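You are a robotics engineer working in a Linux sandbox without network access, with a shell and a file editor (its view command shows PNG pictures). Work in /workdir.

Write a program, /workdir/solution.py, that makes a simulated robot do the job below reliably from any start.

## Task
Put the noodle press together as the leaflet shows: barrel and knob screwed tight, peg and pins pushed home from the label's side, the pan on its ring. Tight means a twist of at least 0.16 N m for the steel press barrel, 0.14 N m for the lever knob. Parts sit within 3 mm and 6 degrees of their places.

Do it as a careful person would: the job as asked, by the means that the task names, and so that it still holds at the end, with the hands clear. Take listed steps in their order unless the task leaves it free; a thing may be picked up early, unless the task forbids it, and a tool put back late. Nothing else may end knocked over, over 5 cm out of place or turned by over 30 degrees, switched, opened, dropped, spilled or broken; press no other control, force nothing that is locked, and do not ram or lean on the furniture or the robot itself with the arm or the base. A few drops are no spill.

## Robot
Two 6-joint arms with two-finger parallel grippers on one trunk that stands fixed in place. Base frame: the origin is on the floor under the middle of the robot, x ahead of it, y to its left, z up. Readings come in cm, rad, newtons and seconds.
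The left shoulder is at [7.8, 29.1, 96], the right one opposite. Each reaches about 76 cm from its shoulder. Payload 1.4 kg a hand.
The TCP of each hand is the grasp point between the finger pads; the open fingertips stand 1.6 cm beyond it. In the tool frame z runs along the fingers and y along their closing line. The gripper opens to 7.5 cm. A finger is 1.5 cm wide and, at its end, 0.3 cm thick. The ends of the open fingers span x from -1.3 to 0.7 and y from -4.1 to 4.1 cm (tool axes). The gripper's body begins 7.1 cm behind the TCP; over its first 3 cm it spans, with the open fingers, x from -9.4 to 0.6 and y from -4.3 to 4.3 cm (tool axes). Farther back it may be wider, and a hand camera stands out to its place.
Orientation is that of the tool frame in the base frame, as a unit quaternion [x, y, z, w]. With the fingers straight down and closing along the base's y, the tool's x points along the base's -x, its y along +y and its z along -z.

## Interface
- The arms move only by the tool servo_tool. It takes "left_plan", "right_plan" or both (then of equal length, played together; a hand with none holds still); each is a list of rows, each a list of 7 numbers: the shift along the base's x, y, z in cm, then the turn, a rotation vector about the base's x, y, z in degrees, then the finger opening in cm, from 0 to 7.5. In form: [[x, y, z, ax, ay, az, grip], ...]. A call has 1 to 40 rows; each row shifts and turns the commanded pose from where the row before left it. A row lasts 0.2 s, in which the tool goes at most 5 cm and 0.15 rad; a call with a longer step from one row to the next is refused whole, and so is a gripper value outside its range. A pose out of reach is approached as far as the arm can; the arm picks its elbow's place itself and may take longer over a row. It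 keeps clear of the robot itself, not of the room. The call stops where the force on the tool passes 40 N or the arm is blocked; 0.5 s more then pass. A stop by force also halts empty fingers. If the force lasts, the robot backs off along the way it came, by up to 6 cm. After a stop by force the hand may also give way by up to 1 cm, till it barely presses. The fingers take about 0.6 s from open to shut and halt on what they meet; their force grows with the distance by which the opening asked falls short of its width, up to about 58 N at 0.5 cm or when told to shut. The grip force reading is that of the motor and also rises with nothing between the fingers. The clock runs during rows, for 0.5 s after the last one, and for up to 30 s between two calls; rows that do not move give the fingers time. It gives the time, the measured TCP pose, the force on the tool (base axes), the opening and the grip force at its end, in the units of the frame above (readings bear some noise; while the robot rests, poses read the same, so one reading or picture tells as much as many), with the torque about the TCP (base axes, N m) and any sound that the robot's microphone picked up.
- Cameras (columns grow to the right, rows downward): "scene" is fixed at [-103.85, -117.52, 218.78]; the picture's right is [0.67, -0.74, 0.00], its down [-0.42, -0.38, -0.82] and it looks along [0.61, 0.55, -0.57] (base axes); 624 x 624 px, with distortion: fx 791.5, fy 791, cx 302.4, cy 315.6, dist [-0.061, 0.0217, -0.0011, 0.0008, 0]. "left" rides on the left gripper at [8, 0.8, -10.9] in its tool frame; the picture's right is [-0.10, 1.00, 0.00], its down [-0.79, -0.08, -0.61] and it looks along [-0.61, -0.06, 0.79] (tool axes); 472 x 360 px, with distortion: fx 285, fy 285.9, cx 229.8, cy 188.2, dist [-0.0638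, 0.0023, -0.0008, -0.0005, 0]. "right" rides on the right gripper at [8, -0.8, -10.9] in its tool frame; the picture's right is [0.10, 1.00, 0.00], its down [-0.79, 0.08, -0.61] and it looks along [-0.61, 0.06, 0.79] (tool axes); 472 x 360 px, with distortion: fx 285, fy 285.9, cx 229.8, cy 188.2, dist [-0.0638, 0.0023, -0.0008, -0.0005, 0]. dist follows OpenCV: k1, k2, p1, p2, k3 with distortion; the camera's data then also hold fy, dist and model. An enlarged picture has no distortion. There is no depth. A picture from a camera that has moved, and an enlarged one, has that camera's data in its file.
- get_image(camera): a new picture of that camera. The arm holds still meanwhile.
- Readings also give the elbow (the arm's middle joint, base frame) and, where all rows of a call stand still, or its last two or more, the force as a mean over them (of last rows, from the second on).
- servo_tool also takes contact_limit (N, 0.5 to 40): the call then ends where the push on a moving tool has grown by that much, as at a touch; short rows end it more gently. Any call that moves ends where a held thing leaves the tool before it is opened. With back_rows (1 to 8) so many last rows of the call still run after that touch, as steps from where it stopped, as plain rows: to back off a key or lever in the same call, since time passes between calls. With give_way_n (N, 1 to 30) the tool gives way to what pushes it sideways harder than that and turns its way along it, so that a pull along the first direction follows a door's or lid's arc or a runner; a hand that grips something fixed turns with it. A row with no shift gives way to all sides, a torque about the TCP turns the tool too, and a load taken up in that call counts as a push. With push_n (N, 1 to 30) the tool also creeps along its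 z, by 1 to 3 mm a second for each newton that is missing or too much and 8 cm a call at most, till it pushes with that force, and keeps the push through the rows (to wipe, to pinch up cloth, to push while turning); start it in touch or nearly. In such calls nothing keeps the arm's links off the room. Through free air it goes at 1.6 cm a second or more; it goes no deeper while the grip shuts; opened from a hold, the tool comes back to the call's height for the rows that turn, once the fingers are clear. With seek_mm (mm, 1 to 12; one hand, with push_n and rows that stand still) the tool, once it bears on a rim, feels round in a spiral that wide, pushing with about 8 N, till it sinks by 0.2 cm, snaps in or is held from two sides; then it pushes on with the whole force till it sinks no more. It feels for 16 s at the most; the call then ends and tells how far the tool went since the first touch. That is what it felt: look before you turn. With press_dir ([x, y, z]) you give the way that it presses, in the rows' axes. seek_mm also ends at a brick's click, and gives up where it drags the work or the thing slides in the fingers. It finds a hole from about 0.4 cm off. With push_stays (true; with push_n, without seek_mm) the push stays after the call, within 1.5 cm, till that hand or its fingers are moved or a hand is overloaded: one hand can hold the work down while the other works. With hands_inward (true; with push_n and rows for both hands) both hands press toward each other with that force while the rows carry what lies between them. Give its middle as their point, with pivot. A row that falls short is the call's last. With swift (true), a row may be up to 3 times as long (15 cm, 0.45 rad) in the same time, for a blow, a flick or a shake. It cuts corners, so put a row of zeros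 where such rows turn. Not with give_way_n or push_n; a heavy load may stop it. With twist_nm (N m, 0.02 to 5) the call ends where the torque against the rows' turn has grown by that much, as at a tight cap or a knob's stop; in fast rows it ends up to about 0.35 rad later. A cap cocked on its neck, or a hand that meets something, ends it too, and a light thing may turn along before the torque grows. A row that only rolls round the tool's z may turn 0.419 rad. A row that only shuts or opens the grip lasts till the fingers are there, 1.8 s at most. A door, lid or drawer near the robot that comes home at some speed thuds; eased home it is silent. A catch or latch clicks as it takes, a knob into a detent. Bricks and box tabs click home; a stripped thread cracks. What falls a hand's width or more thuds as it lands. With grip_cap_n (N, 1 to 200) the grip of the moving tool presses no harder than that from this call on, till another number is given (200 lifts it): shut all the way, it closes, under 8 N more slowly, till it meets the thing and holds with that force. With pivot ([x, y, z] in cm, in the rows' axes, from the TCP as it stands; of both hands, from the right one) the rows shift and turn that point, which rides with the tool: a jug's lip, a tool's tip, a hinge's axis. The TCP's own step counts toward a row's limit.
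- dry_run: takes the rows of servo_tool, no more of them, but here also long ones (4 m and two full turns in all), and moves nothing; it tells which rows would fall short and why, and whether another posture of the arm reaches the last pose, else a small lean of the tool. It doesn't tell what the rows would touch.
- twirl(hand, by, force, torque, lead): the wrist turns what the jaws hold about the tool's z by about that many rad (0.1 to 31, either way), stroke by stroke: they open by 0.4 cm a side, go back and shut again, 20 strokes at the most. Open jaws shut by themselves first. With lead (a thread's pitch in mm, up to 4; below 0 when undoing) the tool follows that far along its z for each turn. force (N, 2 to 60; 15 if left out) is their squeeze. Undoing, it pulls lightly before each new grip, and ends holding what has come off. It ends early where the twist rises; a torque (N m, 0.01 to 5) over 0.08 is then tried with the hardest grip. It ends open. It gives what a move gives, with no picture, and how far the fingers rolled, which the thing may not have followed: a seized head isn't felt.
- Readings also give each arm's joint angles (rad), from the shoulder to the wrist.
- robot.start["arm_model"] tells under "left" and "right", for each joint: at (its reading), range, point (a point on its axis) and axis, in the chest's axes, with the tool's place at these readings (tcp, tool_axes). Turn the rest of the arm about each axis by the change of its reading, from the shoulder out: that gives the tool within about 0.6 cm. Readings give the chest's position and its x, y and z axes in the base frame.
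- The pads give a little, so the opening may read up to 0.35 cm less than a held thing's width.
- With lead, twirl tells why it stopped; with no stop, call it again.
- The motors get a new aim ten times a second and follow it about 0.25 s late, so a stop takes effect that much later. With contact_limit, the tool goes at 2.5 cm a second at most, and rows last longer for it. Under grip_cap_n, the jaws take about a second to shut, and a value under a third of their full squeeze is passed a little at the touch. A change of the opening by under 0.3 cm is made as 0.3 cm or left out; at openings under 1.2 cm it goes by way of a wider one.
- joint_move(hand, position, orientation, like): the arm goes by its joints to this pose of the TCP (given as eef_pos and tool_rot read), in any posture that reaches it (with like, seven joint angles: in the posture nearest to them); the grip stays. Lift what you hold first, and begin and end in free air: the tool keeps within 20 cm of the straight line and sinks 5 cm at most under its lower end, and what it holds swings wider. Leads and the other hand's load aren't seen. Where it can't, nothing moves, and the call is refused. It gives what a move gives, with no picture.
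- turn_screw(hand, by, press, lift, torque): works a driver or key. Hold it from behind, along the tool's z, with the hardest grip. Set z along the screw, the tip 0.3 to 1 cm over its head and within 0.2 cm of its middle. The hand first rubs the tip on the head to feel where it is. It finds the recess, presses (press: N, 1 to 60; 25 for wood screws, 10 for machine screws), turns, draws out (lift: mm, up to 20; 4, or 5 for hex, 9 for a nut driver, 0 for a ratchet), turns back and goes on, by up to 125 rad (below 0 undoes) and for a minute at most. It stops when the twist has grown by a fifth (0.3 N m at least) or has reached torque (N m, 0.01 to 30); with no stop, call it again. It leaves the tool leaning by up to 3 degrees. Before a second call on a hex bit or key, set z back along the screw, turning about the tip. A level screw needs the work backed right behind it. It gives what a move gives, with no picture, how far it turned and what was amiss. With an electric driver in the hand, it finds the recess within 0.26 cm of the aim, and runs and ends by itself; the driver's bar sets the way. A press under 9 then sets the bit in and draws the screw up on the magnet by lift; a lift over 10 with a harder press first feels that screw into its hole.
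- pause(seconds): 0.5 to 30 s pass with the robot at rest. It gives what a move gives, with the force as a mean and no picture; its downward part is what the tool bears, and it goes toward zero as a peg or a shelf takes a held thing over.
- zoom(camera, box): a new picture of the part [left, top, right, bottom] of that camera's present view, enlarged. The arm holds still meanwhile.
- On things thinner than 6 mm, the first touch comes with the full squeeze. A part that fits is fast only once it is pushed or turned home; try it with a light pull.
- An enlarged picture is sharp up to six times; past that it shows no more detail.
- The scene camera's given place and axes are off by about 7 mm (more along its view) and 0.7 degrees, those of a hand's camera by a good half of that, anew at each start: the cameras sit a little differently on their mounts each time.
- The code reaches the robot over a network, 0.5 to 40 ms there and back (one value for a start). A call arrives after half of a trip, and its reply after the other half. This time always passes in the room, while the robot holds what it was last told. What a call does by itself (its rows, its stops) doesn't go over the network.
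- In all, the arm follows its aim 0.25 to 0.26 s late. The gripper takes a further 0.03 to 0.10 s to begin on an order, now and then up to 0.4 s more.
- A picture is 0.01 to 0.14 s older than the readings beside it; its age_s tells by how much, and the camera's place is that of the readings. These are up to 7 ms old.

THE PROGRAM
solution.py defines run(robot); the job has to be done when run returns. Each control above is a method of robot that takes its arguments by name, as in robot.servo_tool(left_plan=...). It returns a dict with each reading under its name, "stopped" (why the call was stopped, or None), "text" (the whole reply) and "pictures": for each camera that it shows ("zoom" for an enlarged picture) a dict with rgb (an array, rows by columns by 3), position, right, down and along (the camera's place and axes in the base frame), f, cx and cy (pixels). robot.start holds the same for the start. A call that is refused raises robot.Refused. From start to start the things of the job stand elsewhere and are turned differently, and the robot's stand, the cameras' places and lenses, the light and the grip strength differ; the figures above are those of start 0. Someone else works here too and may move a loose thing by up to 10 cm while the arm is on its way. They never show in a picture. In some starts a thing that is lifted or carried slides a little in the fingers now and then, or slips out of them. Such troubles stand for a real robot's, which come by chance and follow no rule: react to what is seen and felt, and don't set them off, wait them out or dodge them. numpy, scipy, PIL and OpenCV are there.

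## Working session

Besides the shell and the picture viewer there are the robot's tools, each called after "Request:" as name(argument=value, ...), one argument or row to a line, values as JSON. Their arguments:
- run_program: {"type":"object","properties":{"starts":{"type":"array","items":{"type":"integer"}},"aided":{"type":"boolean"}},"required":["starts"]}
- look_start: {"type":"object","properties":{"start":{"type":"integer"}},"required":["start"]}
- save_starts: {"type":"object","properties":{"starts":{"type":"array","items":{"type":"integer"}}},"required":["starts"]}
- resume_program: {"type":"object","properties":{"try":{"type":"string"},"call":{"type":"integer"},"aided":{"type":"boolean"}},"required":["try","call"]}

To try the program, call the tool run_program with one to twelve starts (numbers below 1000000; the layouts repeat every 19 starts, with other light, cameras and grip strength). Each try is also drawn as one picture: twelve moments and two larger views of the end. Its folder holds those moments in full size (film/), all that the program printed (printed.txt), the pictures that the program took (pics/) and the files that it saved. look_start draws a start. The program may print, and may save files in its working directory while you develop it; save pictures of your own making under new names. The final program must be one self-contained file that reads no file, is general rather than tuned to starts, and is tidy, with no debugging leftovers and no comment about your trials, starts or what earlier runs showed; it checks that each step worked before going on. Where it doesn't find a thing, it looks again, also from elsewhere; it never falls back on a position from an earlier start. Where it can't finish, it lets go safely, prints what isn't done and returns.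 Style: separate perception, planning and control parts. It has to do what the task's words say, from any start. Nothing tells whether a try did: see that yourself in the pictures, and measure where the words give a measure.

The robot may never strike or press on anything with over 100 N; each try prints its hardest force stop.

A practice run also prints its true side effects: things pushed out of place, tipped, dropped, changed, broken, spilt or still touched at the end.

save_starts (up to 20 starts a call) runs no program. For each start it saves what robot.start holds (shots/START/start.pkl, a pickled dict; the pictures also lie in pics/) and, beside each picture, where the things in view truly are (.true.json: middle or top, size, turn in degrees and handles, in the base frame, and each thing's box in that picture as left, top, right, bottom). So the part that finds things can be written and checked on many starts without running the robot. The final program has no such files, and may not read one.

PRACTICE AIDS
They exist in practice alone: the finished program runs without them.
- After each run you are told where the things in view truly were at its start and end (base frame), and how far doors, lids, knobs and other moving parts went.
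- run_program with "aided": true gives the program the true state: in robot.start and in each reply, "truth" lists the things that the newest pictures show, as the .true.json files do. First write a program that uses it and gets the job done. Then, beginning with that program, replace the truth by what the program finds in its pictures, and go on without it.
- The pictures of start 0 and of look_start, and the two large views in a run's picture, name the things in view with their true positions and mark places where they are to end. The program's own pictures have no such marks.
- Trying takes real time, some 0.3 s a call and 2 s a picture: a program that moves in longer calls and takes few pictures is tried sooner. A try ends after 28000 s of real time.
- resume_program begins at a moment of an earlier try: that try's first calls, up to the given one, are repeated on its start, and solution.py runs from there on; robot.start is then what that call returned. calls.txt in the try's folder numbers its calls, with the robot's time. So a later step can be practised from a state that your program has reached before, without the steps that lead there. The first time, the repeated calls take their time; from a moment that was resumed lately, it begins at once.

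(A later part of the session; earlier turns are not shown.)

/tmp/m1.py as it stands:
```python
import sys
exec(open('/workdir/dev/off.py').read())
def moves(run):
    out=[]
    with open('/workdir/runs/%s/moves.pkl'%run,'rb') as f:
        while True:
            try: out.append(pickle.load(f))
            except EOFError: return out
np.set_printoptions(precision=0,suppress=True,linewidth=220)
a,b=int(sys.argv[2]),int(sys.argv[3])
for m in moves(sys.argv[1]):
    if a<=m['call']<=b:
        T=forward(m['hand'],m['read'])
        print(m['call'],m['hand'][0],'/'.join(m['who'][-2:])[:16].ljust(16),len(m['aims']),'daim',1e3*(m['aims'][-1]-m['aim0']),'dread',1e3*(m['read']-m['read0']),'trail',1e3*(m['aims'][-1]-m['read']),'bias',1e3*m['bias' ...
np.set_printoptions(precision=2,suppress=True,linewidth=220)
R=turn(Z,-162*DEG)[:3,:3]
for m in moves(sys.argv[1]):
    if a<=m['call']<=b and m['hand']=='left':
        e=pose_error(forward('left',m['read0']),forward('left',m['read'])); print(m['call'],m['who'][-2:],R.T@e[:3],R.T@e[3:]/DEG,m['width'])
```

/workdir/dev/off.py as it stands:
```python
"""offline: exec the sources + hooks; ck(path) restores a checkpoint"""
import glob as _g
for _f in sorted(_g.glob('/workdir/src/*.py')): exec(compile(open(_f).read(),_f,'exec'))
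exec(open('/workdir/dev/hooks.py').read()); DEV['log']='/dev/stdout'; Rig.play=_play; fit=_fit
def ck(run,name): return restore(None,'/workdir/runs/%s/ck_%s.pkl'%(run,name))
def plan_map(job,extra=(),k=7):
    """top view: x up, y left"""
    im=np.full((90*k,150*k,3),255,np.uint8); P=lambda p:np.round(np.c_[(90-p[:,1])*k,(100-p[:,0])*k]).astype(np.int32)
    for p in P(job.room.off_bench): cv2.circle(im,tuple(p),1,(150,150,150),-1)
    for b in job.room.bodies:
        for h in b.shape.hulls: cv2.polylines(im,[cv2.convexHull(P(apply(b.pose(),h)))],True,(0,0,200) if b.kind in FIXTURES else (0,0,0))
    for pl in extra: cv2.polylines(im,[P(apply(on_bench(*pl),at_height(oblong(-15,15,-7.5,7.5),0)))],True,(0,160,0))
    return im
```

View /workdir/runs/027_start45/fit_0308_upright.jpg

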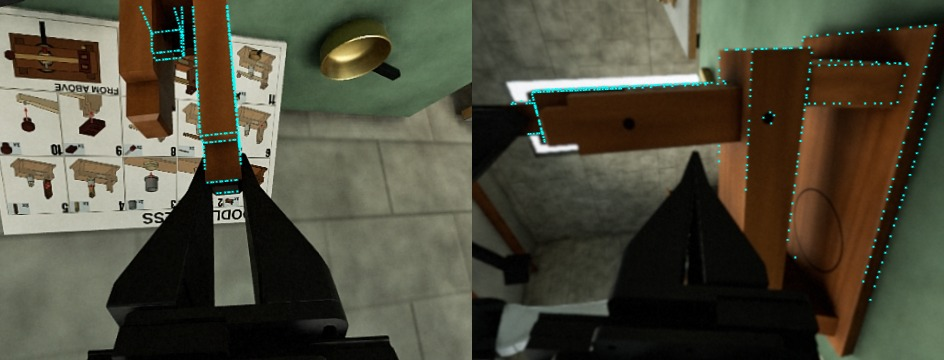

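```bash
cd /workdir && sed -n '330,690p' src/e_plan.py
```

```text
        partner = self.partner(arm)
        riding = hand_balls(partner.width)
        if partner.held:
            skin = apply(partner.held.local(), partner.held.shape.skin)
            riding = np.vstack([riding, np.c_[skin, np.full(len(skin), 0.5)]])
        centres, radii = partner.calibration.balls(np.reshape(PARKED if other is None else other, (-1, 6)), riding)
        balls = centres.reshape(-1, 3), np.tile(radii, len(centres))
        carried = apply(arm.held.local(), arm.held.shape.skin) if load and arm.held else None
        unknown = [(UNSEEN, np.eye(4), 0.0)] if self.room.missing and unseen else []
        return Space(arm, self.room.solids(but) + [(TRUNK, np.eye(4), 0.0)] + unknown, balls, width, carried)

    def path(self, arm, goal, other):
        """A path with as wide a berth as can be had; a load gets more, as it may slide in the fingers."""
        space = self.space(arm, max(arm.width, arm.grip), other=other, load=True)
        for margin in (3.5, FREE) if arm.held else (FREE,):
            try:
                return find_path(space, arm.joints(), goal, margin, tries=120)
            except Stuck:
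                pass
        return find_path(space, arm.joints(), goal, margin=1.2)

    def view(self, arm, points, distances=(15, 30), shun=(), but=(), other=None, lowest=12, roam=False):
        """Joint angles from which the arm's camera sees the points, across the shunned directions."""
        n, target = 8000, points.mean(0)
        rise, side = self.random.uniform(lowest, 80, n) * DEG, self.random.uniform(0, 2 * np.pi, n)
        out = np.c_[np.cos(rise) * np.cos(side), np.cos(rise) * np.sin(side), np.sin(rise)]
        distance = self.random.uniform(*distances, n)
        bearing = self.random.uniform((-0.25, -0.36, 1), (0.25, -0.2, 1), (n, 3))
        cameras = np.tile(np.eye(4), (n, 1, 1))
        cameras[:, :3, :3] = basis(-out, self.random.normal(size=(n, 3))) @ np.swapaxes(basis(bearing, X), 1, 2)
        cameras[:, :3, 3] = target + distance[:, None] * out
        space = self.space(arm, arm.width, other=other)
        q = space.joints(cameras @ inv(arm.camera))
        costs = distance / 30 + 0.25 * np.abs(q - arm.joints()).max(1) + sum(1.5 * (out @ u) ** 2 for u in shun)
        if roam:
            costs -= 0.6 * np.minimum(np.abs(q - arm.joints())[:, 3:], 1.3).sum(1)
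        order = np.flatnonzero(space.room(q) > 0.1)
        solids = [(b.shape, b.pose()) for b in self.room.bodies if b not in but and not isinstance(b.carrier, Arm)]
        costs[order] += 3 * np.mean([hidden_from(point, cameras[order, :3, 3], solids, [space.other])
                                     for point in points[::len(points) // 8 + 1]], 0)
        order = order[np.argsort(costs[order])]
        for batch in np.array_split(order, len(order) // 100 + 1):
            free = batch[space.gaps(q[batch]) > FREE + 0.4]
            if len(free):
                return q[free[0]]
        raise Stuck("no view for the %s camera" % arm.hand)

    def survey(self, arm, points, count):
        """Joint angles of views that together show points on the bench from several sides."""
        space = self.space(arm, 0)
        q = self.random.uniform((-0.7, -0.6, 0.6, -1.3, 0.6, -1.7), (1.2, 1.0, 2.3, 1.4, 2.5, 1.7), (40000, 6))
        cameras = arm.calibration.forward(q) @ arm.camera
        q = q[(cameras[:, 2, 2] < -0.6) & (cameras[:, 2, 3] > BENCH + 24) & (cameras[:, 2, 3] < BENCH + 52)][:2500]
        q = q[space.gaps(q) > FREE + 0.4][:700]
        cameras = arm.calibration.forward(q) @ arm.camera
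        rays = points - cameras[:, None, :3, 3]
        ranges = norm(rays)
        rays /= ranges[..., None]
        u, v, w = np.moveaxis(rays @ cameras[:, :3, :3], -1, 0)
        worth = (np.abs(u) < 0.74 * w) & (v > -0.58 * w) & (v < 0.3 * w) & (np.abs(u) > 0.7 * (v + 0.16 * w))
        worth = worth * np.clip(45 / ranges, 0, 1) ** 2 * np.clip(-2.5 * rays[..., 2] - 0.9, 0, 1)
        chosen, novelty = [], np.ones(worth.shape)
        for _ in range(count):
            i = (worth * novelty).sum(1).argmax()
            novelty *= 1 - worth[i] * (0.45 + 0.55 * np.exp(-norm(rays - rays[i]) ** 2 / 0.15))
            chosen.append(q[i])
        tour = [arm.joints()]
        while chosen:
            tour.append(chosen.pop(int(norm(np.array(chosen) - tour[-1]).argmin())))
        return tour[1:]

    def grasps(self, kind, pose, bold=False):
        down = np.round(-pose[2, :3] * 4) / 4
        key = (kind, bold, *down)
        if key not in self.known_grasps:
            self.known_grasps[key] = Grasps(kind, -Z if down[2] < -0.9 else -pose[2, :3], bold)
        return self.known_grasps[key]

    def costs(self, arm, ways, widths, but=(), snug=False, leeway=0.0):
        """Costs of ways for open fingers; snug fingers are open by just enough to let go."""
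        costs = np.full(len(ways), np.inf)
        for width in set(widths):
            space = self.space(arm, width + 0.7 if snug else opening(width), but)
            costs[widths == width] = way_costs(space, ways[widths == width], leeway=leeway)
        return costs

    def pick_costs(self, arm, body, grasps, leeway=0.0):
        costs = grasps.costs + self.unrest * self.random.random(len(grasps.costs))
        return costs + self.costs(arm, bench_ways(body.pose() @ grasps.poses), grasps.widths, [body], leeway=leeway)

    def seat_costs(self, arm, step, body, poses, widths, stand, leeway=0.0):
        """Costs of taking a part into the press, for each grasp and each of the part's like turns."""
        held = (SYMMETRY[step.kind][None] @ poses[:, None]).reshape(-1, 4, 4)
        ways = (stand @ step.route)[None] @ held[:, None]
        ways = np.concatenate([ways, backed(ways[:, -1:], 3.5)], 1)
        costs = self.costs(arm, ways, np.repeat(widths, len(SYMMETRY[step.kind])), [body], True, leeway)
        if step.kind in SCREWED:
            costs += np.nan_to_num(2 - SIDE[arm.hand] * arm.calibration.inverse(ways[:, 1])[:, 5])
        return costs.reshape(len(poses), -1)

    def roll_range(self, arm, tool, width, but):
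        """How far the tool can roll back and on about its own z."""
        angles, space = np.arange(-45, 46) * 0.1, self.space(arm, width, but)
        q = space.joints(np.array([tool @ turn(Z, a) for a in angles]))
        good = space.room(q) > 0.1
        good[good] = space.gaps(q[good]) > FINE
        good[1:] &= np.abs(np.diff(np.nan_to_num(q), axis=0)).max(1) < 0.5
        return -0.1 * np.cumprod(good[44::-1]).sum(), 0.1 * np.cumprod(good[46:]).sum()

    def backing(self, arm, step, other):
        """A tool pose with the fingertips on the far face, either side of a pin, and their point of touch."""
        stand, options = self.room.stand.pose(), []
        face, width, spins = BACKINGS[step.name]
        far = shift(step.seat[0, 3], face, step.seat[2, 3])
        for spin, tilt in itertools.product(np.array(spins) * DEG, np.arange(-50, 51, 10) * DEG):
            touch = np.array([0.8 * np.clip(-6 * tilt, -1, 1), 0, 1.6])
            options.append((stand @ far @ turn(Y, spin) @ turn(X, np.pi / 2) @ turn(Y, tilt) @ shift(*-touch), touch))
        tools, inward = np.array([tool for tool, _ in options]), stand[:3, :3] @ step.inward
        space = self.space(arm, width, other=other)
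        costs = way_costs(space, np.stack([moved(tools, d * inward) for d in (4.0, 0.7, 2.0)], 1))
        pusher = apply(self.partner(arm).calibration.forward(other[-1]), HAND_BALLS[:, :3])
        for i in np.flatnonzero(np.isfinite(costs)):
            levers = jacobian(arm.hand, space.joints(tools[i]), options[i][1])[:3].T @ inward
            costs[i] += 0.1 * norm(levers[3:]) + 10 / (norm(apply(tools[i], HAND_BALLS[:, :3])[:, None] - pusher).min() - 3)
        if not np.isfinite(costs.min()):
            raise Stuck("no room to back the press")
        return options[costs.argmin()]

    def direct(self, body, step):
        """The best way to take a part from where it lies straight into the press, or None."""
        best, grasps = None, self.grasps(body.kind, body.pose())
        for arm in self.arms.values():
            costs = self.pick_costs(arm, body, grasps) + step.liking(grasps.poses, grasps.widths)
            few = np.argsort(costs)[:min(np.isfinite(costs).sum(), 1200 // len(SYMMETRY[step.kind]))]
            if len(few):
                costs = costs[few] + self.seat_costs(arm, step, body, grasps.poses[few], grasps.widths[few],
                                                     self.room.stand.pose()).min(1)
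                i = few[costs.argmin()]
                if costs.min() < (best.cost if best else np.inf):
                    best = Transfer(body, arm, grasps.poses[i], grasps.widths[i], costs.min())
        return best

    def mending(self, body, step):
        """The best grasp of a part that is in the press."""
        grasps, options = self.grasps(body.kind, np.eye(4)), []
        costs = grasps.costs + step.liking(grasps.poses, grasps.widths) + self.unrest * self.random.random(len(grasps.costs))
        few = np.flatnonzero(np.isfinite(costs))
        for arm in self.arms.values():
            found = costs[few, None] + self.seat_costs(arm, step, body, grasps.poses[few], grasps.widths[few], self.room.stand.pose())
            i, k = np.unravel_index(found.argmin(), found.shape)
            options.append(Transfer(body, arm, SYMMETRY[body.kind][k] @ grasps.poses[few[i]], grasps.widths[few[i]], found.min()))
        best = min(options, key=lambda t: t.cost)
        if np.isinf(best.cost):
            raise Stuck("no way to take the %s again" % step.name)
        return best

    def blockers(self, body):
        """The loose parts that lie in the way of the best grasp of a part."""
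        grasps = self.grasps(body.kind, body.pose(), bold=True)
        near = [b for b in self.room.loose() if b is not body and norm(b.middle() - body.middle()) < 18 + b.shape.radius]
        ways, options = bench_ways(body.pose() @ grasps.poses), []
        for arm in self.arms.values():
            costs = grasps.costs + self.costs(arm, ways, grasps.widths, [body] + near)
            few = np.argsort(costs)[:min(np.isfinite(costs).sum(), 60)]
            hits = {b: np.isinf(self.costs(arm, ways[few], grasps.widths[few], [body] + [o for o in near if o is not b]))
                    for b in near}
            for k, i in enumerate(few):
                blocking = [b for b in near if hits[b][k]]
                options.append((costs[i] + 3 * len(blocking), blocking))
        return min(options, key=lambda o: o[0], default=(0, []))[1]

    def spots(self, body, keep_out, shunned):
        """Free poses for a part on the bench, and a cost for each."""
        places = np.c_[self.random.choice(self.room.bench, 3500), self.random.uniform(-np.pi, np.pi, 3500)]
        poses = bench_poses(places) @ rest_poses(body.kind)[0] @ shift(*-body.shape.middle[:2], 0)
        skin = body.shape.skin[np.unique(np.round(body.shape.skin[:, :2] / 1.5), axis=0, return_index=True)[1]]
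        points = skin @ np.swapaxes(poses[:, :3, :3], 1, 2) + poses[:, None, :3, 3]
        taken = [apply(b.pose(), b.shape.skin)[:, :2] for b in self.room.bodies if b is not body]
        gaps = cKDTree(np.vstack(taken + [self.room.off_bench])).query(points[..., :2], distance_upper_bound=8)[0].min(1)
        good = np.flatnonzero(gaps > 2.8)
        room = footprint_gaps(keep_out, points[good].reshape(-1, 3)).min(0).reshape(len(good), -1).min(1, initial=9)
        for other in shunned:
            room[norm(points[good, :, :2] - other.middle()[:2]).min(1, initial=99) < 12] = 0
        good, room = good[room > 3.0], room[room > 3.0]
        return poses[good], 3 / np.minimum(gaps[good], 8) + 3 / room

    def relay(self, body, step, keep_out, shunned=(), leeway=0.0):
        """The best way to put a part down elsewhere, so that it can go into the press from there."""
        spots, spot_costs = self.spots(body, keep_out, shunned)
        if not len(spots):
            return None

        def prospects(arm, poses, widths, costs, leeway):
            costs = np.where(bench_gaps(spots[0] @ poses, 2.0) + leeway > FINE, costs, np.inf)
            few = np.argsort(costs)[:min(np.isfinite(costs).sum(), 40)]
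            space = self.space(arm, 0)
            room = space.room(space.joints(bench_ways(spots[:, None] @ poses[few])[..., (0, 2, 3), :, :]))
            room = (room + (0.06, 0, 0.06)).min(-1)
            rough = np.where(room > ROOM, costs[few] + 0.15 / np.clip(room, ROOM, 0.4), np.inf)
            return arm, poses[few], widths[few], costs[few], leeway, rough

        def checked(planner, arms, spot):
            options = [(np.inf, None, None, None)]
            for arm, poses, widths, costs, leeway, rough in arms:
                top = np.argsort(rough[spot])[:min(np.isfinite(rough[spot]).sum(), 8)]
                found = planner.costs(arm, bench_ways(spots[spot] @ poses[top]), widths[top], [body], leeway=leeway)
                options += [(cost, arm, poses[i], widths[i]) for cost, i in zip(costs[top] + found, top)]
            return min(options, key=lambda o: o[0])

        arms = self.arms.values()
        if isinstance(body.carrier, Arm):
            puts = [prospects(body.carrier, inv(body.local())[None], np.array([body.carrier.held_width]), np.zeros(1), 0.6)]
        else:
            now = self.grasps(body.kind, body.pose(), leeway > 0)
            puts = [prospects(a, now.poses, now.widths, self.pick_costs(a, body, now, leeway), leeway) for a in arms]
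        later, future = self.grasps(body.kind, np.eye(4)), self.future(step, self.room.loose())
        takes = [prospects(a, later.poses, later.widths, self.work_costs(a, step), 0.0) for a in arms]
        put, take = (np.min([p[-1].min(1, initial=np.inf) for p in side], 0) for side in (puts, takes))
        idle = 30 + norm(spots[:, :2, 3] - (38, 10)) / 4
        rough, best = spot_costs + put + np.minimum(take, idle), None
        for spot in np.argsort(rough)[:min(np.isfinite(rough).sum(), 60)]:
            if best and best.cost < rough[spot] + 0.4:
                break
            cost, arm, grasp, width = checked(self, puts, spot)
            cost += spot_costs[spot] + min(checked(future, takes, spot)[0], idle[spot])
            if cost < (best.cost if best else np.inf):
                best = Transfer(body, arm, grasp, width, cost, spots[spot])
        return best

    def slide(self, body):
        """An arm, its tool's poses and its point of touch to draw a low part nearer by pressing on its top."""
        pose = body.pose()
        column = apply(pose, PRESS_POINTS.get(body.kind, body.shape.middle)) + np.outer(np.arange(-3, 6, 0.05), Z)
        top = column[body.shape.distance(apply(inv(pose), column)) < 0][-1]
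        if top[2] > BENCH + 4.3 or body.kind in SCREWED + DRIVEN:
            return None
        skin = apply(pose, body.shape.skin)[:, :2]
        others = [apply(b.pose(), b.shape.skin)[:, :2] for b in self.room.bodies if b is not body]
        taken, options = cKDTree(np.vstack(others)), []
        for arm in self.arms.values():
            bearing, space = np.arctan2(*(top - arm_base(arm.hand))[1::-1]), self.space(arm, 0, [body])
            tools = np.array([turn(Z, bearing + yaw * DEG) @ turn(Y, (180 - tilt) * DEG) @ turn(Z, roll * DEG)
                              for yaw in (-15, 0, 15) for tilt in range(10, 71, 5) for roll in range(-90, 91, 45)])
            touches = np.clip(-3 * tools[:, 2, :3], -1, 1) * (0.75, 0.3, 0) + 1.6 * Z
            tools[:, :3, 3] = top - (tools[:, :3, :3] @ touches[..., None])[..., 0]
            for aside, length in itertools.product(range(-60, 61, 20), (4, 7, 10, 13)):
                pull = -length * turn(Z, bearing + aside * DEG)[:3, 0]
                gap = taken.query(skin + np.linspace(0.2, 1, 8)[:, None, None] * pull[:2])[0].min()
                ways = np.stack([moved(tools, d) for d in (3 * Z, 0 * Z, pull / 2, pull, pull + 3 * Z)], 1)
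                costs = way_costs(space, ways) + 2 * tools[:, 2, 2] + 3 / (min(gap, 3) + 0.2) - 0.3 * length * np.cos(aside * DEG)
                options.append((costs.min(), arm, ways[costs.argmin()], touches[costs.argmin()]))
        best = min(options, key=lambda o: o[0])
        return best[1:] if np.isfinite(best[0]) else None

    def work_pose(self):
        """Where the stand will be for the steps to come."""
        return self.room.stand.pose() if self.stand_is_placed() else on_bench(*WORK_POSE)

    def stand_is_placed(self):
        off, slack = place_of(self.room.stand.pose()) - WORK_POSE, 2 if self.room.seated else 1
        return UPRIGHTS[0] in self.room.seated or norm(off[:2]) < 2 * slack and abs(wrap(off[2])) < 6 * DEG * slack

    def future(self, step, parts=()):
        """A planner for the time of a step: the press as it will then stand, the fixtures and some loose parts."""
        room, stand = Room(), self.work_pose()
        earlier = [(s.kind, stand @ s.seat) for s in STEPS[:STEPS.index(step)]]
        room.obstacles = self.room.obstacles + [(SHAPES[kind], pose, 0.0) for kind, pose in [("stand", stand)] + earlier]
        room.bodies, room.missing = [b for b in self.room.bodies if b.kind in FIXTURES or b in parts], []
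        return Planner(room, self.arms)

    def work_costs(self, arm, step):
        """What each grasp will cost at the press."""
        grasps = self.grasps(step.kind, np.eye(4))
        costs = grasps.costs + step.liking(grasps.poses, grasps.widths)
        few = np.flatnonzero(np.isfinite(costs))
        costs[few] += self.future(step).seat_costs(arm, step, None, grasps.poses[few], grasps.widths[few],
                                                   self.work_pose()).min(1)
        return costs

    def shadowed(self):
        """The parts that can be taken now but will be out of reach behind the press."""
        found = []
        for body in self.room.loose():
            future = self.future([s for s in STEPS if s.kind == body.kind][-1])
            grasps = self.grasps(body.kind, body.pose())
            now, later = (sum(np.isfinite(p.pick_costs(arm, body, grasps)).sum() for arm in self.arms.values())
                          for p in (self, future))
            found += [body] * bool(now and later < min(now, 2))
        return found

    def strokes(self, places, first_only=False):
        """Split a route of the stand into stretches, each within reach of one grasp."""
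        grasps = self.grasps("stand", np.eye(4))
        balls = hand_balls(6.0)
        usable = [i for i, grasp in enumerate(grasps.poses) if grasp[2, 2] < -0.6 and all(
            (b.shape.distance(apply(inv(b.local()) @ grasp, balls[:, :3])) > balls[:, 3] + 1).all()
            for b in self.room.seated.values())]
        tools = bench_poses(places)[:, None] @ grasps.poses[usable]
        options = []
        for arm in self.arms.values():
            space = self.space(arm, 0)
            q = space.joints(tools)
            fits = space.room(q) > 0.13
            ends = fits & (space.room(space.joints(backed(tools, 5.5))) > ROOM)
            options += [(arm, i, fits[:, k], ends[:, k]) for k, i in enumerate(usable) if ends[:, k].any()]
        strokes, at = [], 0
        while at < len(places) - 1:
            reach = []
            for arm, i, fits, ends in options:
                run = np.flatnonzero(np.cumprod(fits[at:]) * ends[at:] * ends[at])
                run = run[run <= 7] if grasps.widths[i] > 3 else run
                if len(run) and run[-1] > 0:
                    reach.append((run[-1] - 6 * grasps.costs[i], at + run[-1], arm, i))
            for _, end, arm, i in sorted(reach, key=lambda r: -r[0]):
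                way = bench_poses(places[at:end + 1]) @ grasps.poses[i]
                way = np.concatenate([backed(way[:1], 5.5), way, backed(way[-1:], 5.5)])
                press = [self.room.stand, *self.room.seated.values()]
                space = self.space(arm, opening(grasps.widths[i]), press + self.room.loose() * (not first_only))
                if space.gaps(space.joints(way)).min() > 0.8:
                    strokes.append((Transfer(self.room.stand, arm, grasps.poses[i], grasps.widths[i], 0), places[at:end + 1]))
                    break
            else:
                return None
            at = len(places) if first_only else end
        return strokes

    def stand_route(self):
        """The cheapest route of the stand to its working pose, and the parts that lie in its way."""
        start = place_of(self.room.stand.pose())
        fixed = np.vstack([np.zeros((0, 2))] + [apply(b.pose(), b.shape.skin)[:, :2]
                                                for b in self.room.bodies if b.kind in FIXTURES])
        edge = cKDTree(self.room.off_bench)
        fixed = fixed[norm(fixed - (46, 22)) < 38]
        fixed = fixed[np.unique(np.round(fixed / 1.5), axis=0, return_index=True)[1]]
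        parts = {b: apply(b.pose(), b.shape.skin[::3]) for b in self.room.loose()}
        berth = min(2.0, footprint_gaps(start[None], fixed).min(initial=9) - 0.3)
        swing = wrap(WORK_POSE[2] - start[2])
        routes = []
        for _ in range(400):
            end = np.r_[WORK_POSE[:2], start[2] + (swing if self.random.random() < 0.8 else swing - np.sign(swing) * 2 * np.pi)]
            shares = np.sort(self.random.uniform(-0.3, 1.3, (2, 3)).clip(0, 1), 0)
            aside = np.r_[self.random.normal(size=2) * self.random.uniform(0, 7), 0]
            corners = np.vstack([start, start + shares * (end - start) + aside, end])
            lengths = norm(np.diff(corners, axis=0) * (1, 1, 15))
            places = np.vstack([start] + [np.linspace(a, b, 2 + int(n / 1.5))[1:]
                                          for a, b, n in zip(corners, corners[1:], lengths)])
            if footprint_gaps(places, fixed).min(initial=9) > berth and edge.query(places[:, :2])[0].min() > 10:
                gaps = {b: footprint_gaps(places, points).min(1) for b, points in parts.items()}
                blocking = [b for b, g in gaps.items() if g.min() < min(2.5 + (b.kind == "upright"), g[0] - 0.2)]
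                routes.append((len(blocking) + lengths.sum() / 25, places, blocking))
        best = None
        for cost, places, blocking in sorted(routes, key=lambda r: r[0])[:40]:
            if best is None or cost + 0.7 < best[0]:
                strokes = self.strokes(places)
                if strokes and (best is None or cost + 0.7 * len(strokes) < best[0]):
                    best = cost + 0.7 * len(strokes), places, blocking
        if best is None:
            raise Stuck("no route for the stand")
        return best[1:]
```

```bash
cd /workdir && cat > dev/lg.sh <<'E'
#!/bin/bash
# log excerpt: dev/lg.sh 027_start40 from to [grep] [cut]
awk -F'[][]' -v a=$2 -v b=$3 '$2>=a && $2<=b' /workdir/runs/$1/log.txt | grep -E "${4:-.}" | sed -E 's/ +/ /g; s/\[ /[/g; s/ \]/]/g; s/([ [-])0\./\1./g' | cut -c1-${5:-170}
E
chmod +x dev/lg.sh; dev/lg.sh 027_start40 820 871; echo; dev/lg.sh 027_start51 697 728; echo; dev/lg.sh 027_start56 1130 1164
```

```text
[821] refind knob .59 85 [-.16 -.25 .01]
[824] grip knob right 3.0 [-.17 .04 -.16 . . .]
[827] SLID knob .67 .78 [-.32 -. .48 -.01 -.07 .01] down [.5 . .87]
[833] refind knob .59 95 [-.3 -.19 .01]
[833] fetch knob left 2.03 [. . -1.]
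[837] refind knob .66 87 [.11 -.06 -.01]
[843] grip knob left 3.0 [-.3 .26 -.04 . .01 -.02]
[844] line up knob 1.31
[850] hold knob .65 .1 [-.01 .07 -.04 .01 -.01 .] down [.01 -.05 1.]
[850] measure [(0.64, 462), (0.69, 399), (0.71, 144)] stand [-.01 .08 -.03 . -. .] part [-.08 -.01 .14 .01 -.01 .] slack [-. -.17 -.01 . -. -.] guides [.01 .01 .01]
[858] measure [(0.64, 457), (0.7, 376), (0.67, 138)] stand [.03 -.07 -.01 . -. -.] part [-.03 -. . . . .] slack [-. -.15 -.03 . -. -.] guides [-. -. .01]
[858] miss [.02 .05 .01] [-.18 .62 -.05]
[859] range -.1 4.0
[861] stroke at [.55 -.03 .77] roll 1.317 F [-4.6 3.4 -2.2] T [.03 .04 .02] w 3.0
[862] stroke at [.14 -.11 1.] roll 2.660 F [4.3 -2.3 1.1] T [-.07 .06 .01] w 3.0
[863] stroke at [-.92 .34 .93] roll 3.995 F [2.2 -3.7 1.9] T [. -.05 .04] w 3.0
[865] !! ['heard: thud'] None
[871] TROUBLE the knob has left the fingers

[699] refind knob .59 84 [.18 -.25 -.]
[703] grip knob left 3.07 [-.15 .03 -.01 -.01 .01 -.]
[704] line up knob 1.05
[708] SLID knob .62 1.04 [.22 .06 .05 .03 -.42 .01] down [-.01 .02 1.]
[708] measure [(0.6, 423), (0.7, 408), (0.64, 160)] stand [. .16 .04 . -. -.] part [-.01 .01 .03 .02 -.02 .01] slack [-.02 -.04 -.03 . -. -.] guides [-. -.03 .02]
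[717] measure [(0.62, 349), (0.68, 242), (0.58, 155)] stand [.01 .04 .16 -. . .] part [-.02 .01 .01 . -.01 .] slack [-.08 .16 .01 . -. .] guides [.03 -. .04]
[717] miss [-.01 .07 .13] [-.55 -.6 .07]
[718] range -.3 3.8
[720] stroke at [1.63 -1.11 -.25] roll 1.283 F [-6.2 3.2 1.2] T [-.2 -.38 .09] w 3.06
[724] !! ['heard: thud, thud'] None
[728] TROUBLE the knob has left the fingers

[1130] measure [(0.56, 197), (0.53, 54), (0.78, 82), (0.68, 203)] stand [-.04 -.06 -. . . .] part [.01 .01 .07 -. -. -.01] slack [.12 .16 -.13 . . -.] guides [-.05 -.09 .
[1130] inspect head block .68 [.01 .01 .07] [-.26 -.11 -.56]
[1130] CHECKPOINT head block real 2110 s
[1130] fetch knob left 2.26 [. . -1.]
[1133] refind knob .61 86 [-.11 -.28 -.01]
[1139] grip knob left 3.0 [.22 -.17 .19 -.01 . .]
[1140] line up knob 1.26
[1145] hold knob .52 .28 [.15 .05 -.19 -. -.02 .] down [.01 -.01 1.]
[1145] measure [(0.63, 278), (0.67, 379), (0.58, 120)] stand [-.02 .23 -.03 -. -. .] part [-.16 -.02 .19 -.02 -.02 -.] slack [.06 .03 .42 -. . .] guides [-.08 .09 -.02]
[1151] measure [(0.58, 247), (0.66, 352), (0.59, 122)] stand [.03 -.07 -.05 -. -. .] part [.02 . .02 -. -. -.] slack [.07 .06 .37 -. . -.] guides [-.07 .07 -.03]
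[1151] miss [.02 .05 .1] [.41 .67 -.09]
[1152] range -.2 3.9
[1154] stroke at [.36 .17 .76] roll 1.289 F [-4. 1.5 -1.5] T [.03 . .11] w 3.0
[1155] stroke at [.24 -.3 .75] roll 2.588 F [4.1 -2. 3.8] T [-.04 .07 .07] w 3.0
[1156] stroke at [-.25 -.29 .75] roll 3.891 F [2.3 -3.8 2.6] T [-.03 .06 .07] w 3.0
[1158] !! ['heard: thud, thud, thud'] None
[1159] !! ['heard: thud, thud, thud, thud'] None
[1164] TROUBLE the knob has left the fingers
```

```bash
cd /workdir && dev/lg.sh 027_start54 891 960 . 150; echo ...; dev/lg.sh 027_start54 1232 1293 . 130
```

```text
[892] refind knob .53 88 [-.65 -.55 .]
[898] grip knob right 2.76 [-.11 .04 -1.21 .02 -.04 -.]
[901] SLID knob .58 1.0 [-.18 .09 .71 -.01 -.07 .01] down [.78 -. .62]
[910] refind knob .62 78 [-.13 -.41 .]
[910] fetch knob left 2.2 [. . -1.]
[913] refind knob .67 83 [.11 .15 -.]
[916] grip knob left 3.09 [-.08 -.02 -.11 -. . .]
[917] line up knob 1.33
[922] hold knob .63 .11 [-.04 .01 .06 -. -.01 -.] down [-. .01 1.]
[922] measure [(0.65, 364), (0.72, 377), (0.67, 136)] stand [.06 .01 -.04 . . .] part [-.05 -.02 .11 -. -.01 -.] slack [.06 .08 .06 -. . .] guides [-.
[933] measure [(0.65, 373), (0.69, 342), (0.65, 131)] stand [.05 -.01 -.05 . -. .] part [-.02 -.03 -. . .01 -.] slack [.09 .07 .02 -. . .] guides [-. 
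[933] miss [-.07 -.01 -.04] [-1.08 .14 -.66]
[934] range -.2 4.0
[936] stroke at [.07 .12 .56] roll 1.317 F [-3.3 2.4 -.6] T [-.08 .04 .08] w 3.06
[937] stroke at [.13 .07 .5] roll 2.650 F [3.6 -1.9 3.5] T [.01 -.14 .06] w 3.06
[938] stroke at [.01 .07 .5] roll 3.981 F [1.9 -2.8 2.7] T [. -.1 .11] w 3.06
[943] stroke at [-.06 .09 .41] roll 1.182 F [-3.8 3.2 .4] T [-.11 .1 .07] w 3.06
[944] stroke at [.02 .07 .33] roll 2.587 F [4.6 -.6 3.2] T [-.08 .08 .04] w 3.06
[945] stroke at [.01 .08 .31] roll 3.994 F [2.7 -3.2 2.9] T [.02 -.09 .03] w 3.06
[950] !! [] stopped in row 4 (left hand): the torque grew by the amount asked; the commanded pose is now the measured one
[955] stroke at [.06 .08 .34] roll -.231 F [-3.8 .7 .] T [-.03 -.18 .07] w 3.09
[956] stroke at [.08 .07 .38] roll -.191 F [-5.7 -.1 -.5] T [.17 -.45 .08] w 3.09
[957] stroke at [.13 .04 .36] roll -.160 F [-4.7 2.6 .9] T [-.02 -.27 .07] w 3.09
[958] stroke at [.1 -. .37] roll -.123 F [-5.3 -1.3 1.] T [.17 -.27 .07] w 3.09
[959] stroke at [.13 .05 .35] roll -.087 F [-3.9 1.7 1.2] T [-.02 -.2 .09] w 3.09
[960] stroke at [.12 .05 .32] roll -.060 F [-4.1 2.1 1.7] T [-.02 -.16 .09] w 3.09
...
[1232] TROUBLE the knob does not tighten
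[1238] measure [(0.7, 414), (0.68, 346), (0.71, 190)] stand [.11 .04 -.03 . -. -.] part [-.15 . .29 -.02 .02 .] slack [.04 -.16 -.
[1238] inspect knob .71 [-.11 .04 .28] [-1.26 1.36 .26]
[1241] measure [(0.67, 498), (0.68, 303), (0.69, 184)] stand [-.02 -. .02 . -. .] part [-.1 .03 .22 . -.01 -.] slack [. -.13 -.06 
[1241] inspect knob .69 [-.11 .02 .22] [.16 -.36 -.01]
[1244] grip knob left 3.09 [.06 .05 .02 . -. .]
[1245] range -.1 4.0
[1247] stroke at [.05 .15 .13] roll 1.321 F [-3. 3. -.5] T [-.05 .1 .09] w 3.09
[1248] stroke at [.02 .1 .1] roll 2.653 F [3.5 -2.2 3.5] T [.1 -.03 .1] w 3.09
[1249] stroke at [-.03 .15 .07] roll 3.988 F [2.6 -3. 3.3] T [.01 -.11 .1] w 3.09
[1254] stroke at [-.01 .19 .3] roll 1.243 F [-3.5 2.8 .9] T [-.04 .09 .07] w 3.09
[1255] stroke at [.03 -.04 .24] roll 2.620 F [3.2 -1.3 4.2] T [.04 -.07 .07] w 3.09
[1256] stroke at [-.06 .05 .25] roll 3.990 F [2.1 -3.2 3.8] T [-.03 -.06 .09] w 3.09
[1261] stroke at [-.15 .11 .24] roll 1.245 F [-3.5 2.3 -.5] T [-.04 -.01 .07] w 3.06
[1262] stroke at [-.02 .18 .14] roll 2.611 F [1.3 -2.8 4.8] T [.01 -.04 .09] w 3.06
[1263] stroke at [-. .13 .12] roll 3.990 F [1.2 -1.9 4.3] T [-.06 -.07 .11] w 3.06
[1268] stroke at [-.03 .06 .2] roll 1.245 F [-2.7 3.1 1.4] T [-.09 .05 .09] w 3.06
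[1269] stroke at [-.06 .04 .16] roll 2.613 F [3.1 -1.2 5.8] T [.09 .02 .11] w 3.06
[1270] stroke at [-.08 .11 .12] roll 3.983 F [2.6 -4. 5.1] T [.06 -.05 .1] w 3.06
[1275] stroke at [-.17 .05 .01] roll 1.244 F [-3.8 2.2 1.9] T [-.03 -.1 .09] w 3.06
[1276] stroke at [-.05 .18 -.06] roll 2.609 F [2.5 -3.3 5.5] T [-.03 -.06 .07] w 3.06
[1277] stroke at [.01 .1 -.04] roll 3.986 F [2.3 -2.2 4.2] T [.04 .02 .09] w 3.06
[1282] !! [] stopped in row 18 (left hand): the torque grew by the amount asked; the commanded pose is now the measured one
[1287] stroke at [-.17 -.15 .35] roll .096 F [-6.3 -1.8 1.3] T [.05 -.44 .62] w 3.06
[1293] measure [(0.65, 272), (0.74, 391), (0.7, 130)] stand [-.04 -.2 .02 -. -. -.01] part [-.01 -.14 -.13 .02 -. -.] slack [-.08 
[1293] inspect knob .7 [-.02 -.18 -.13] [1.18 -.19 -.19]
[1293] CHECKPOINT knob real 2777 s
[1293] relay pan left [42.54 63.92 .27] 6.03 .0
```

```bash
cd /workdir && dev/lg.sh 027_start54 960 1010 . 100 | grep -v "roll -\.[01]"; echo ...; dev/lg.sh 027_start54 1190 1232 . 100| tail -14; echo; dev/lg.sh 027_start42 888 1254 "miss|range|!!|roll [34]|TROUB|insp" 90 | uniq -c -f1 | head -40; echo; dev/lg.sh 026_start3 778 930 "miss|range|!!|roll [34]|TROUB|insp" 90; python3 /tmp/m1.py 027_start54 946 956 | head -12 | cut -c1-200
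```

```text
[966] !! [] stopped in row 4 (left hand): the torque grew by the amount asked; the commanded pose is
[971] stroke at [.11 .05 .4] roll -.228 F [3. .5 .7] T [-.12 .11 .03] w 3.06
[982] !! [] stopped in row 4 (left hand): the torque grew by the amount asked; the commanded pose is
[987] stroke at [.1 .06 .57] roll -.220 F [-3.8 2.2 .6] T [-.09 -.16 .06] w 3.09
[998] !! [] stopped in row 4 (left hand): the torque grew by the amount asked; the commanded pose is
[1003] stroke at [.14 .04 .4] roll -.226 F [-2.7 .8 1.3] T [-.08 .01 .12] w 3.0
...
[1204] stroke at [.12 .08 .53] roll -.178 F [-4. .2 .8] T [.11 -.35 .09] w 3.09
[1205] stroke at [.15 .1 .53] roll -.137 F [-3.7 .4 -1.1] T [-.05 -.22 .1] w 3.09
[1206] stroke at [.14 .01 .48] roll -.110 F [-4.5 .1 .] T [.09 -.09 .09] w 3.09
[1207] stroke at [.18 -.03 .49] roll -.065 F [-4.8 -.4 .3] T [.1 -.25 .1] w 3.09
[1208] stroke at [.16 -. .46] roll -.036 F [-3.2 -1.4 .5] T [.05 -.13 .11] w 3.09
[1213] !! [] stopped in row 4 (left hand): the torque grew by the amount asked; the commanded pose i
[1218] stroke at [.13 .17 .41] roll -.240 F [-2. 2.4 -.3] T [.02 -.07 .07] w 3.06
[1219] stroke at [.13 .12 .38] roll -.217 F [-3.1 2.7 .6] T [.03 -.1 .07] w 3.06
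[1220] stroke at [.12 .1 .37] roll -.184 F [-4.5 2.2 -.1] T [-.01 -.16 .1] w 3.06
[1221] stroke at [.1 .15 .37] roll -.149 F [-3.3 .1 .8] T [.04 -.1 .06] w 3.06
[1222] stroke at [.15 .1 .4] roll -.110 F [-3. 1.4 .5] T [.03 -.1 .07] w 3.06
[1223] stroke at [.16 .05 .39] roll -.075 F [-2.6 1.7 -.7] T [-.03 -.05 .13] w 3.06
[1224] stroke at [.14 .04 .38] roll -.040 F [-2.9 2.2 -.6] T [-.01 .04 .1] w 3.06
[1232] TROUBLE the knob does not tighten

      1 [929] miss [-.04 .03 .07] [.16 -.15 .65]
      1 [930] range -.2 4.0
      1 [934] stroke at [.26 .45 .54] roll 3.990 F [2. -2.6 3.] T [. -.14 .11] w 3.07
      2 [939] !! [] stopped in row 4 (left hand): the torque grew by the amount asked; the command
      1 [971] !! [] stopped in row 6 (left hand): the torque grew by the amount asked; the command
      1 [989] stroke at [.01 .25 .09] roll 3.977 F [2.4 -2.3 5.6] T [-.17 -.19 .01] w 3.04
      1 [994] !! [] stopped in row 4 (left hand): the torque grew by the amount asked; the command
      1 [1012] stroke at [.04 .25 -.05] roll 3.960 F [2.9 -3.3 4.8] T [.03 .02 .01] w 3.04
      6 [1017] !! [] stopped in row 4 (left hand): the torque grew by the amount asked; the comman
      1 [1115] stroke at [.1 .35 .08] roll 3.970 F [2. -3.9 4.8] T [.01 .05 .07] w 3.04
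      5 [1120] !! [] stopped in row 4 (left hand): the torque grew by the amount asked; the comman
      1 [1202] stroke at [.19 .48 -.] roll 3.970 F [2.9 -3.6 4.9] T [.05 -.06 .06] w 3.1
      1 [1210] TROUBLE the knob does not tighten
      1 [1216] inspect knob .65 [.05 -.18 .01] [.72 -1.22 .18]
      1 [1220] range -.2 4.0
      1 [1224] stroke at [-.1 .05 -.14] roll 3.995 F [1. -4.2 3.1] T [-.04 -.18 .07] w 3.1
      1 [1231] stroke at [. -. .18] roll 3.993 F [3.5 -2. 4.4] T [-.02 .04 .05] w 3.07
      1 [1238] stroke at [.13 -.03 .14] roll 3.991 F [2.8 -3.1 4.] T [.02 -.01 .05] w 3.07
      1 [1243] !! [] stopped in row 17 (left hand): the torque grew by the amount asked; the comma
      1 [1254] inspect knob .65 [.11 -.14 -.03] [.89 .82 .33]

[778] inspect head block [-.03 .04 .05] [-.04 -.04 .47]
[781] TROUBLE the knob is not where it was
[832] miss [-.08 . -.05] [.5 -.78 .21]
[833] range -.0 4.1
[837] stroke at [.06 .31 .47] roll 4.085 F [2.2 -2.3 3.9] T [-.04 -.15 .07] w 3.0
[842] !! [] stopped in row 4 (left hand): the torque grew by the amount asked; the command
[864] stroke at [-.07 .48 .17] roll 4.060 F [1.5 -4.6 5.] T [.07 -.16 .07] w 3.0
[871] stroke at [.01 .54 .17] roll 4.054 F [.6 -3.5 3.2] T [-.01 -.09 .04] w 3.0
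[878] stroke at [.04 .64 .44] roll 4.062 F [1.2 -3.2 3.7] T [-.02 -.15 .07] w 3.0
[885] stroke at [.11 .67 .4] roll 4.060 F [1.9 -3.1 2.8] T [. -.18 .07] w 3.0
[892] stroke at [.03 .56 .31] roll 4.060 F [2.1 -2.2 4.5] T [-.07 -.13 .07] w 3.0
[899] stroke at [.05 .56 .31] roll 4.063 F [2.1 -2.4 2.9] T [-.03 -.14 .07] w 3.0
[906] stroke at [.17 .72 .44] roll 4.069 F [2.9 -2.5 3.3] T [-.01 -.17 .06] w 3.0
[913] stroke at [.16 .69 .34] roll 4.067 F [1.9 -3.1 2.4] T [-.02 -.17 .05] w 3.0
[918] !! [] stopped in row 17 (left hand): the torque grew by the amount asked; the comman
[929] inspect knob [.01 -.13 -.09] [.76 -1.19 .09]
946 l regrip/relax     2 daim [ 11.   7. -19. -19.  27.  20.] dread [-0. -1. -0. -1.  3. -4.] trail [-2.  1. -6. -2. -3.  6.] bias [-3.  0. -6. -3. -1.  2.] fr [ 8. 17. 18. 10. 13. 11.] z 97.36 Tz -0.
947 l regrip/set_grip  1 daim [0. 0. 0. 0. 0. 0.] dread [ 2.  0. -0. -0.  1.  2.] trail [-4.  1. -5. -2. -4.  5.] bias [-3.  0. -6. -3. -1.  2.] fr [ 8. 17. 18. 10. 13. 11.] z 97.37 Tz -0.07
948 l regrip/follow    36 daim [-334.  -33.   34.    7.  -15. 3860.] dread [-350.  -22.   17.   -2.  -34. 3808.] trail [ 12. -10.  12.   7.  14.  56.] bias [-3.  0. -6. -3. -1.  2.] fr [ 8. 17. 18. 10
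949 l regrip/set_grip  1 daim [0. 0. 0. 0. 0. 0.] dread [ 6. -2.  2.  0.  3. 45.] trail [ 7. -8. 10.  7. 10. 11.] bias [-3.  0. -6. -3. -1.  2.] fr [ 8. 17. 18. 10. 13. 11.] z 97.19 Tz -0.03
950 l stroke/press     29 daim [   58.   269.  -245.     1.    13. -1365.] dread [ -10.   30.  -26.    4.   -3. -113.] trail [   75.   230.  -209.     3.    27. -1240.] bias [-3.  0. -6. -3. -1.  2.] 
951 l regrip/relax     2 daim [-3.  0. -6. -3. -1.  2.] dread [-1. -2.  1.  1. -2. 14.] trail [ -2.   2.  -7.  -4.   2. -12.] bias [-3.  0. -6. -3. -1.  2.] fr [ 8. 17. 18. 10. 13. 11.] z 97.27 Tz -0.
952 l regrip/set_grip  1 daim [0. 0. 0. 0. 0. 0.] dread [-1. -0.  0.  0. -0. 14.] trail [ -1.   2.  -7.  -4.   2. -26.] bias [-3.  0. -6. -3. -1.  2.] fr [ 8. 17. 18. 10. 13. 11.] z 97.27 Tz -0.05
953 l regrip/follow    2 daim [ 20. -39.  42. -15.  14. 122.] dread [ 12. -25.  26. -11.   5. 101.] trail [  6. -11.   9.  -9.  11.  -4.] bias [-3.  0. -6. -3. -1.  2.] fr [ 8. 17. 18. 10. 13. 11.] z 
954 l regrip/set_grip  1 daim [0. 0. 0. 0. 0. 0.] dread [ 1. -4.  5.  2. -1. 17.] trail [  5.  -7.   5. -11.  12. -21.] bias [-3.  0. -6. -3. -1.  2.] fr [ 8. 17. 18. 10. 13. 11.] z 97.09 Tz -0.06
955 l stroke/press     1 daim [  0.  45. -27.  27.  13. -23.] dread [ 0.  4. -4.  4.  3. -4.] trail [  5.  33. -18.  13.  22. -40.] bias [-3.  0. -6. -3. -1.  2.] fr [ 8. 17. 18. 10. 13. 11.] z 97.08 
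956 l stroke/press     1 daim [-25.   6.  -5.  -1. -29. -38.] dread [-13.  11.  -9.   3.  -7. -47.] trail [ -7.  28. -14.   9.   0. -30.] bias [-3.  0. -6. -3. -1.  2.] fr [ 8. 17. 18. 10. 13. 11.] z 
946 ['regrip', 'relax'] [-0.07  0.01  0.03] [-0.01  0.18 -0.23] 3.06
```

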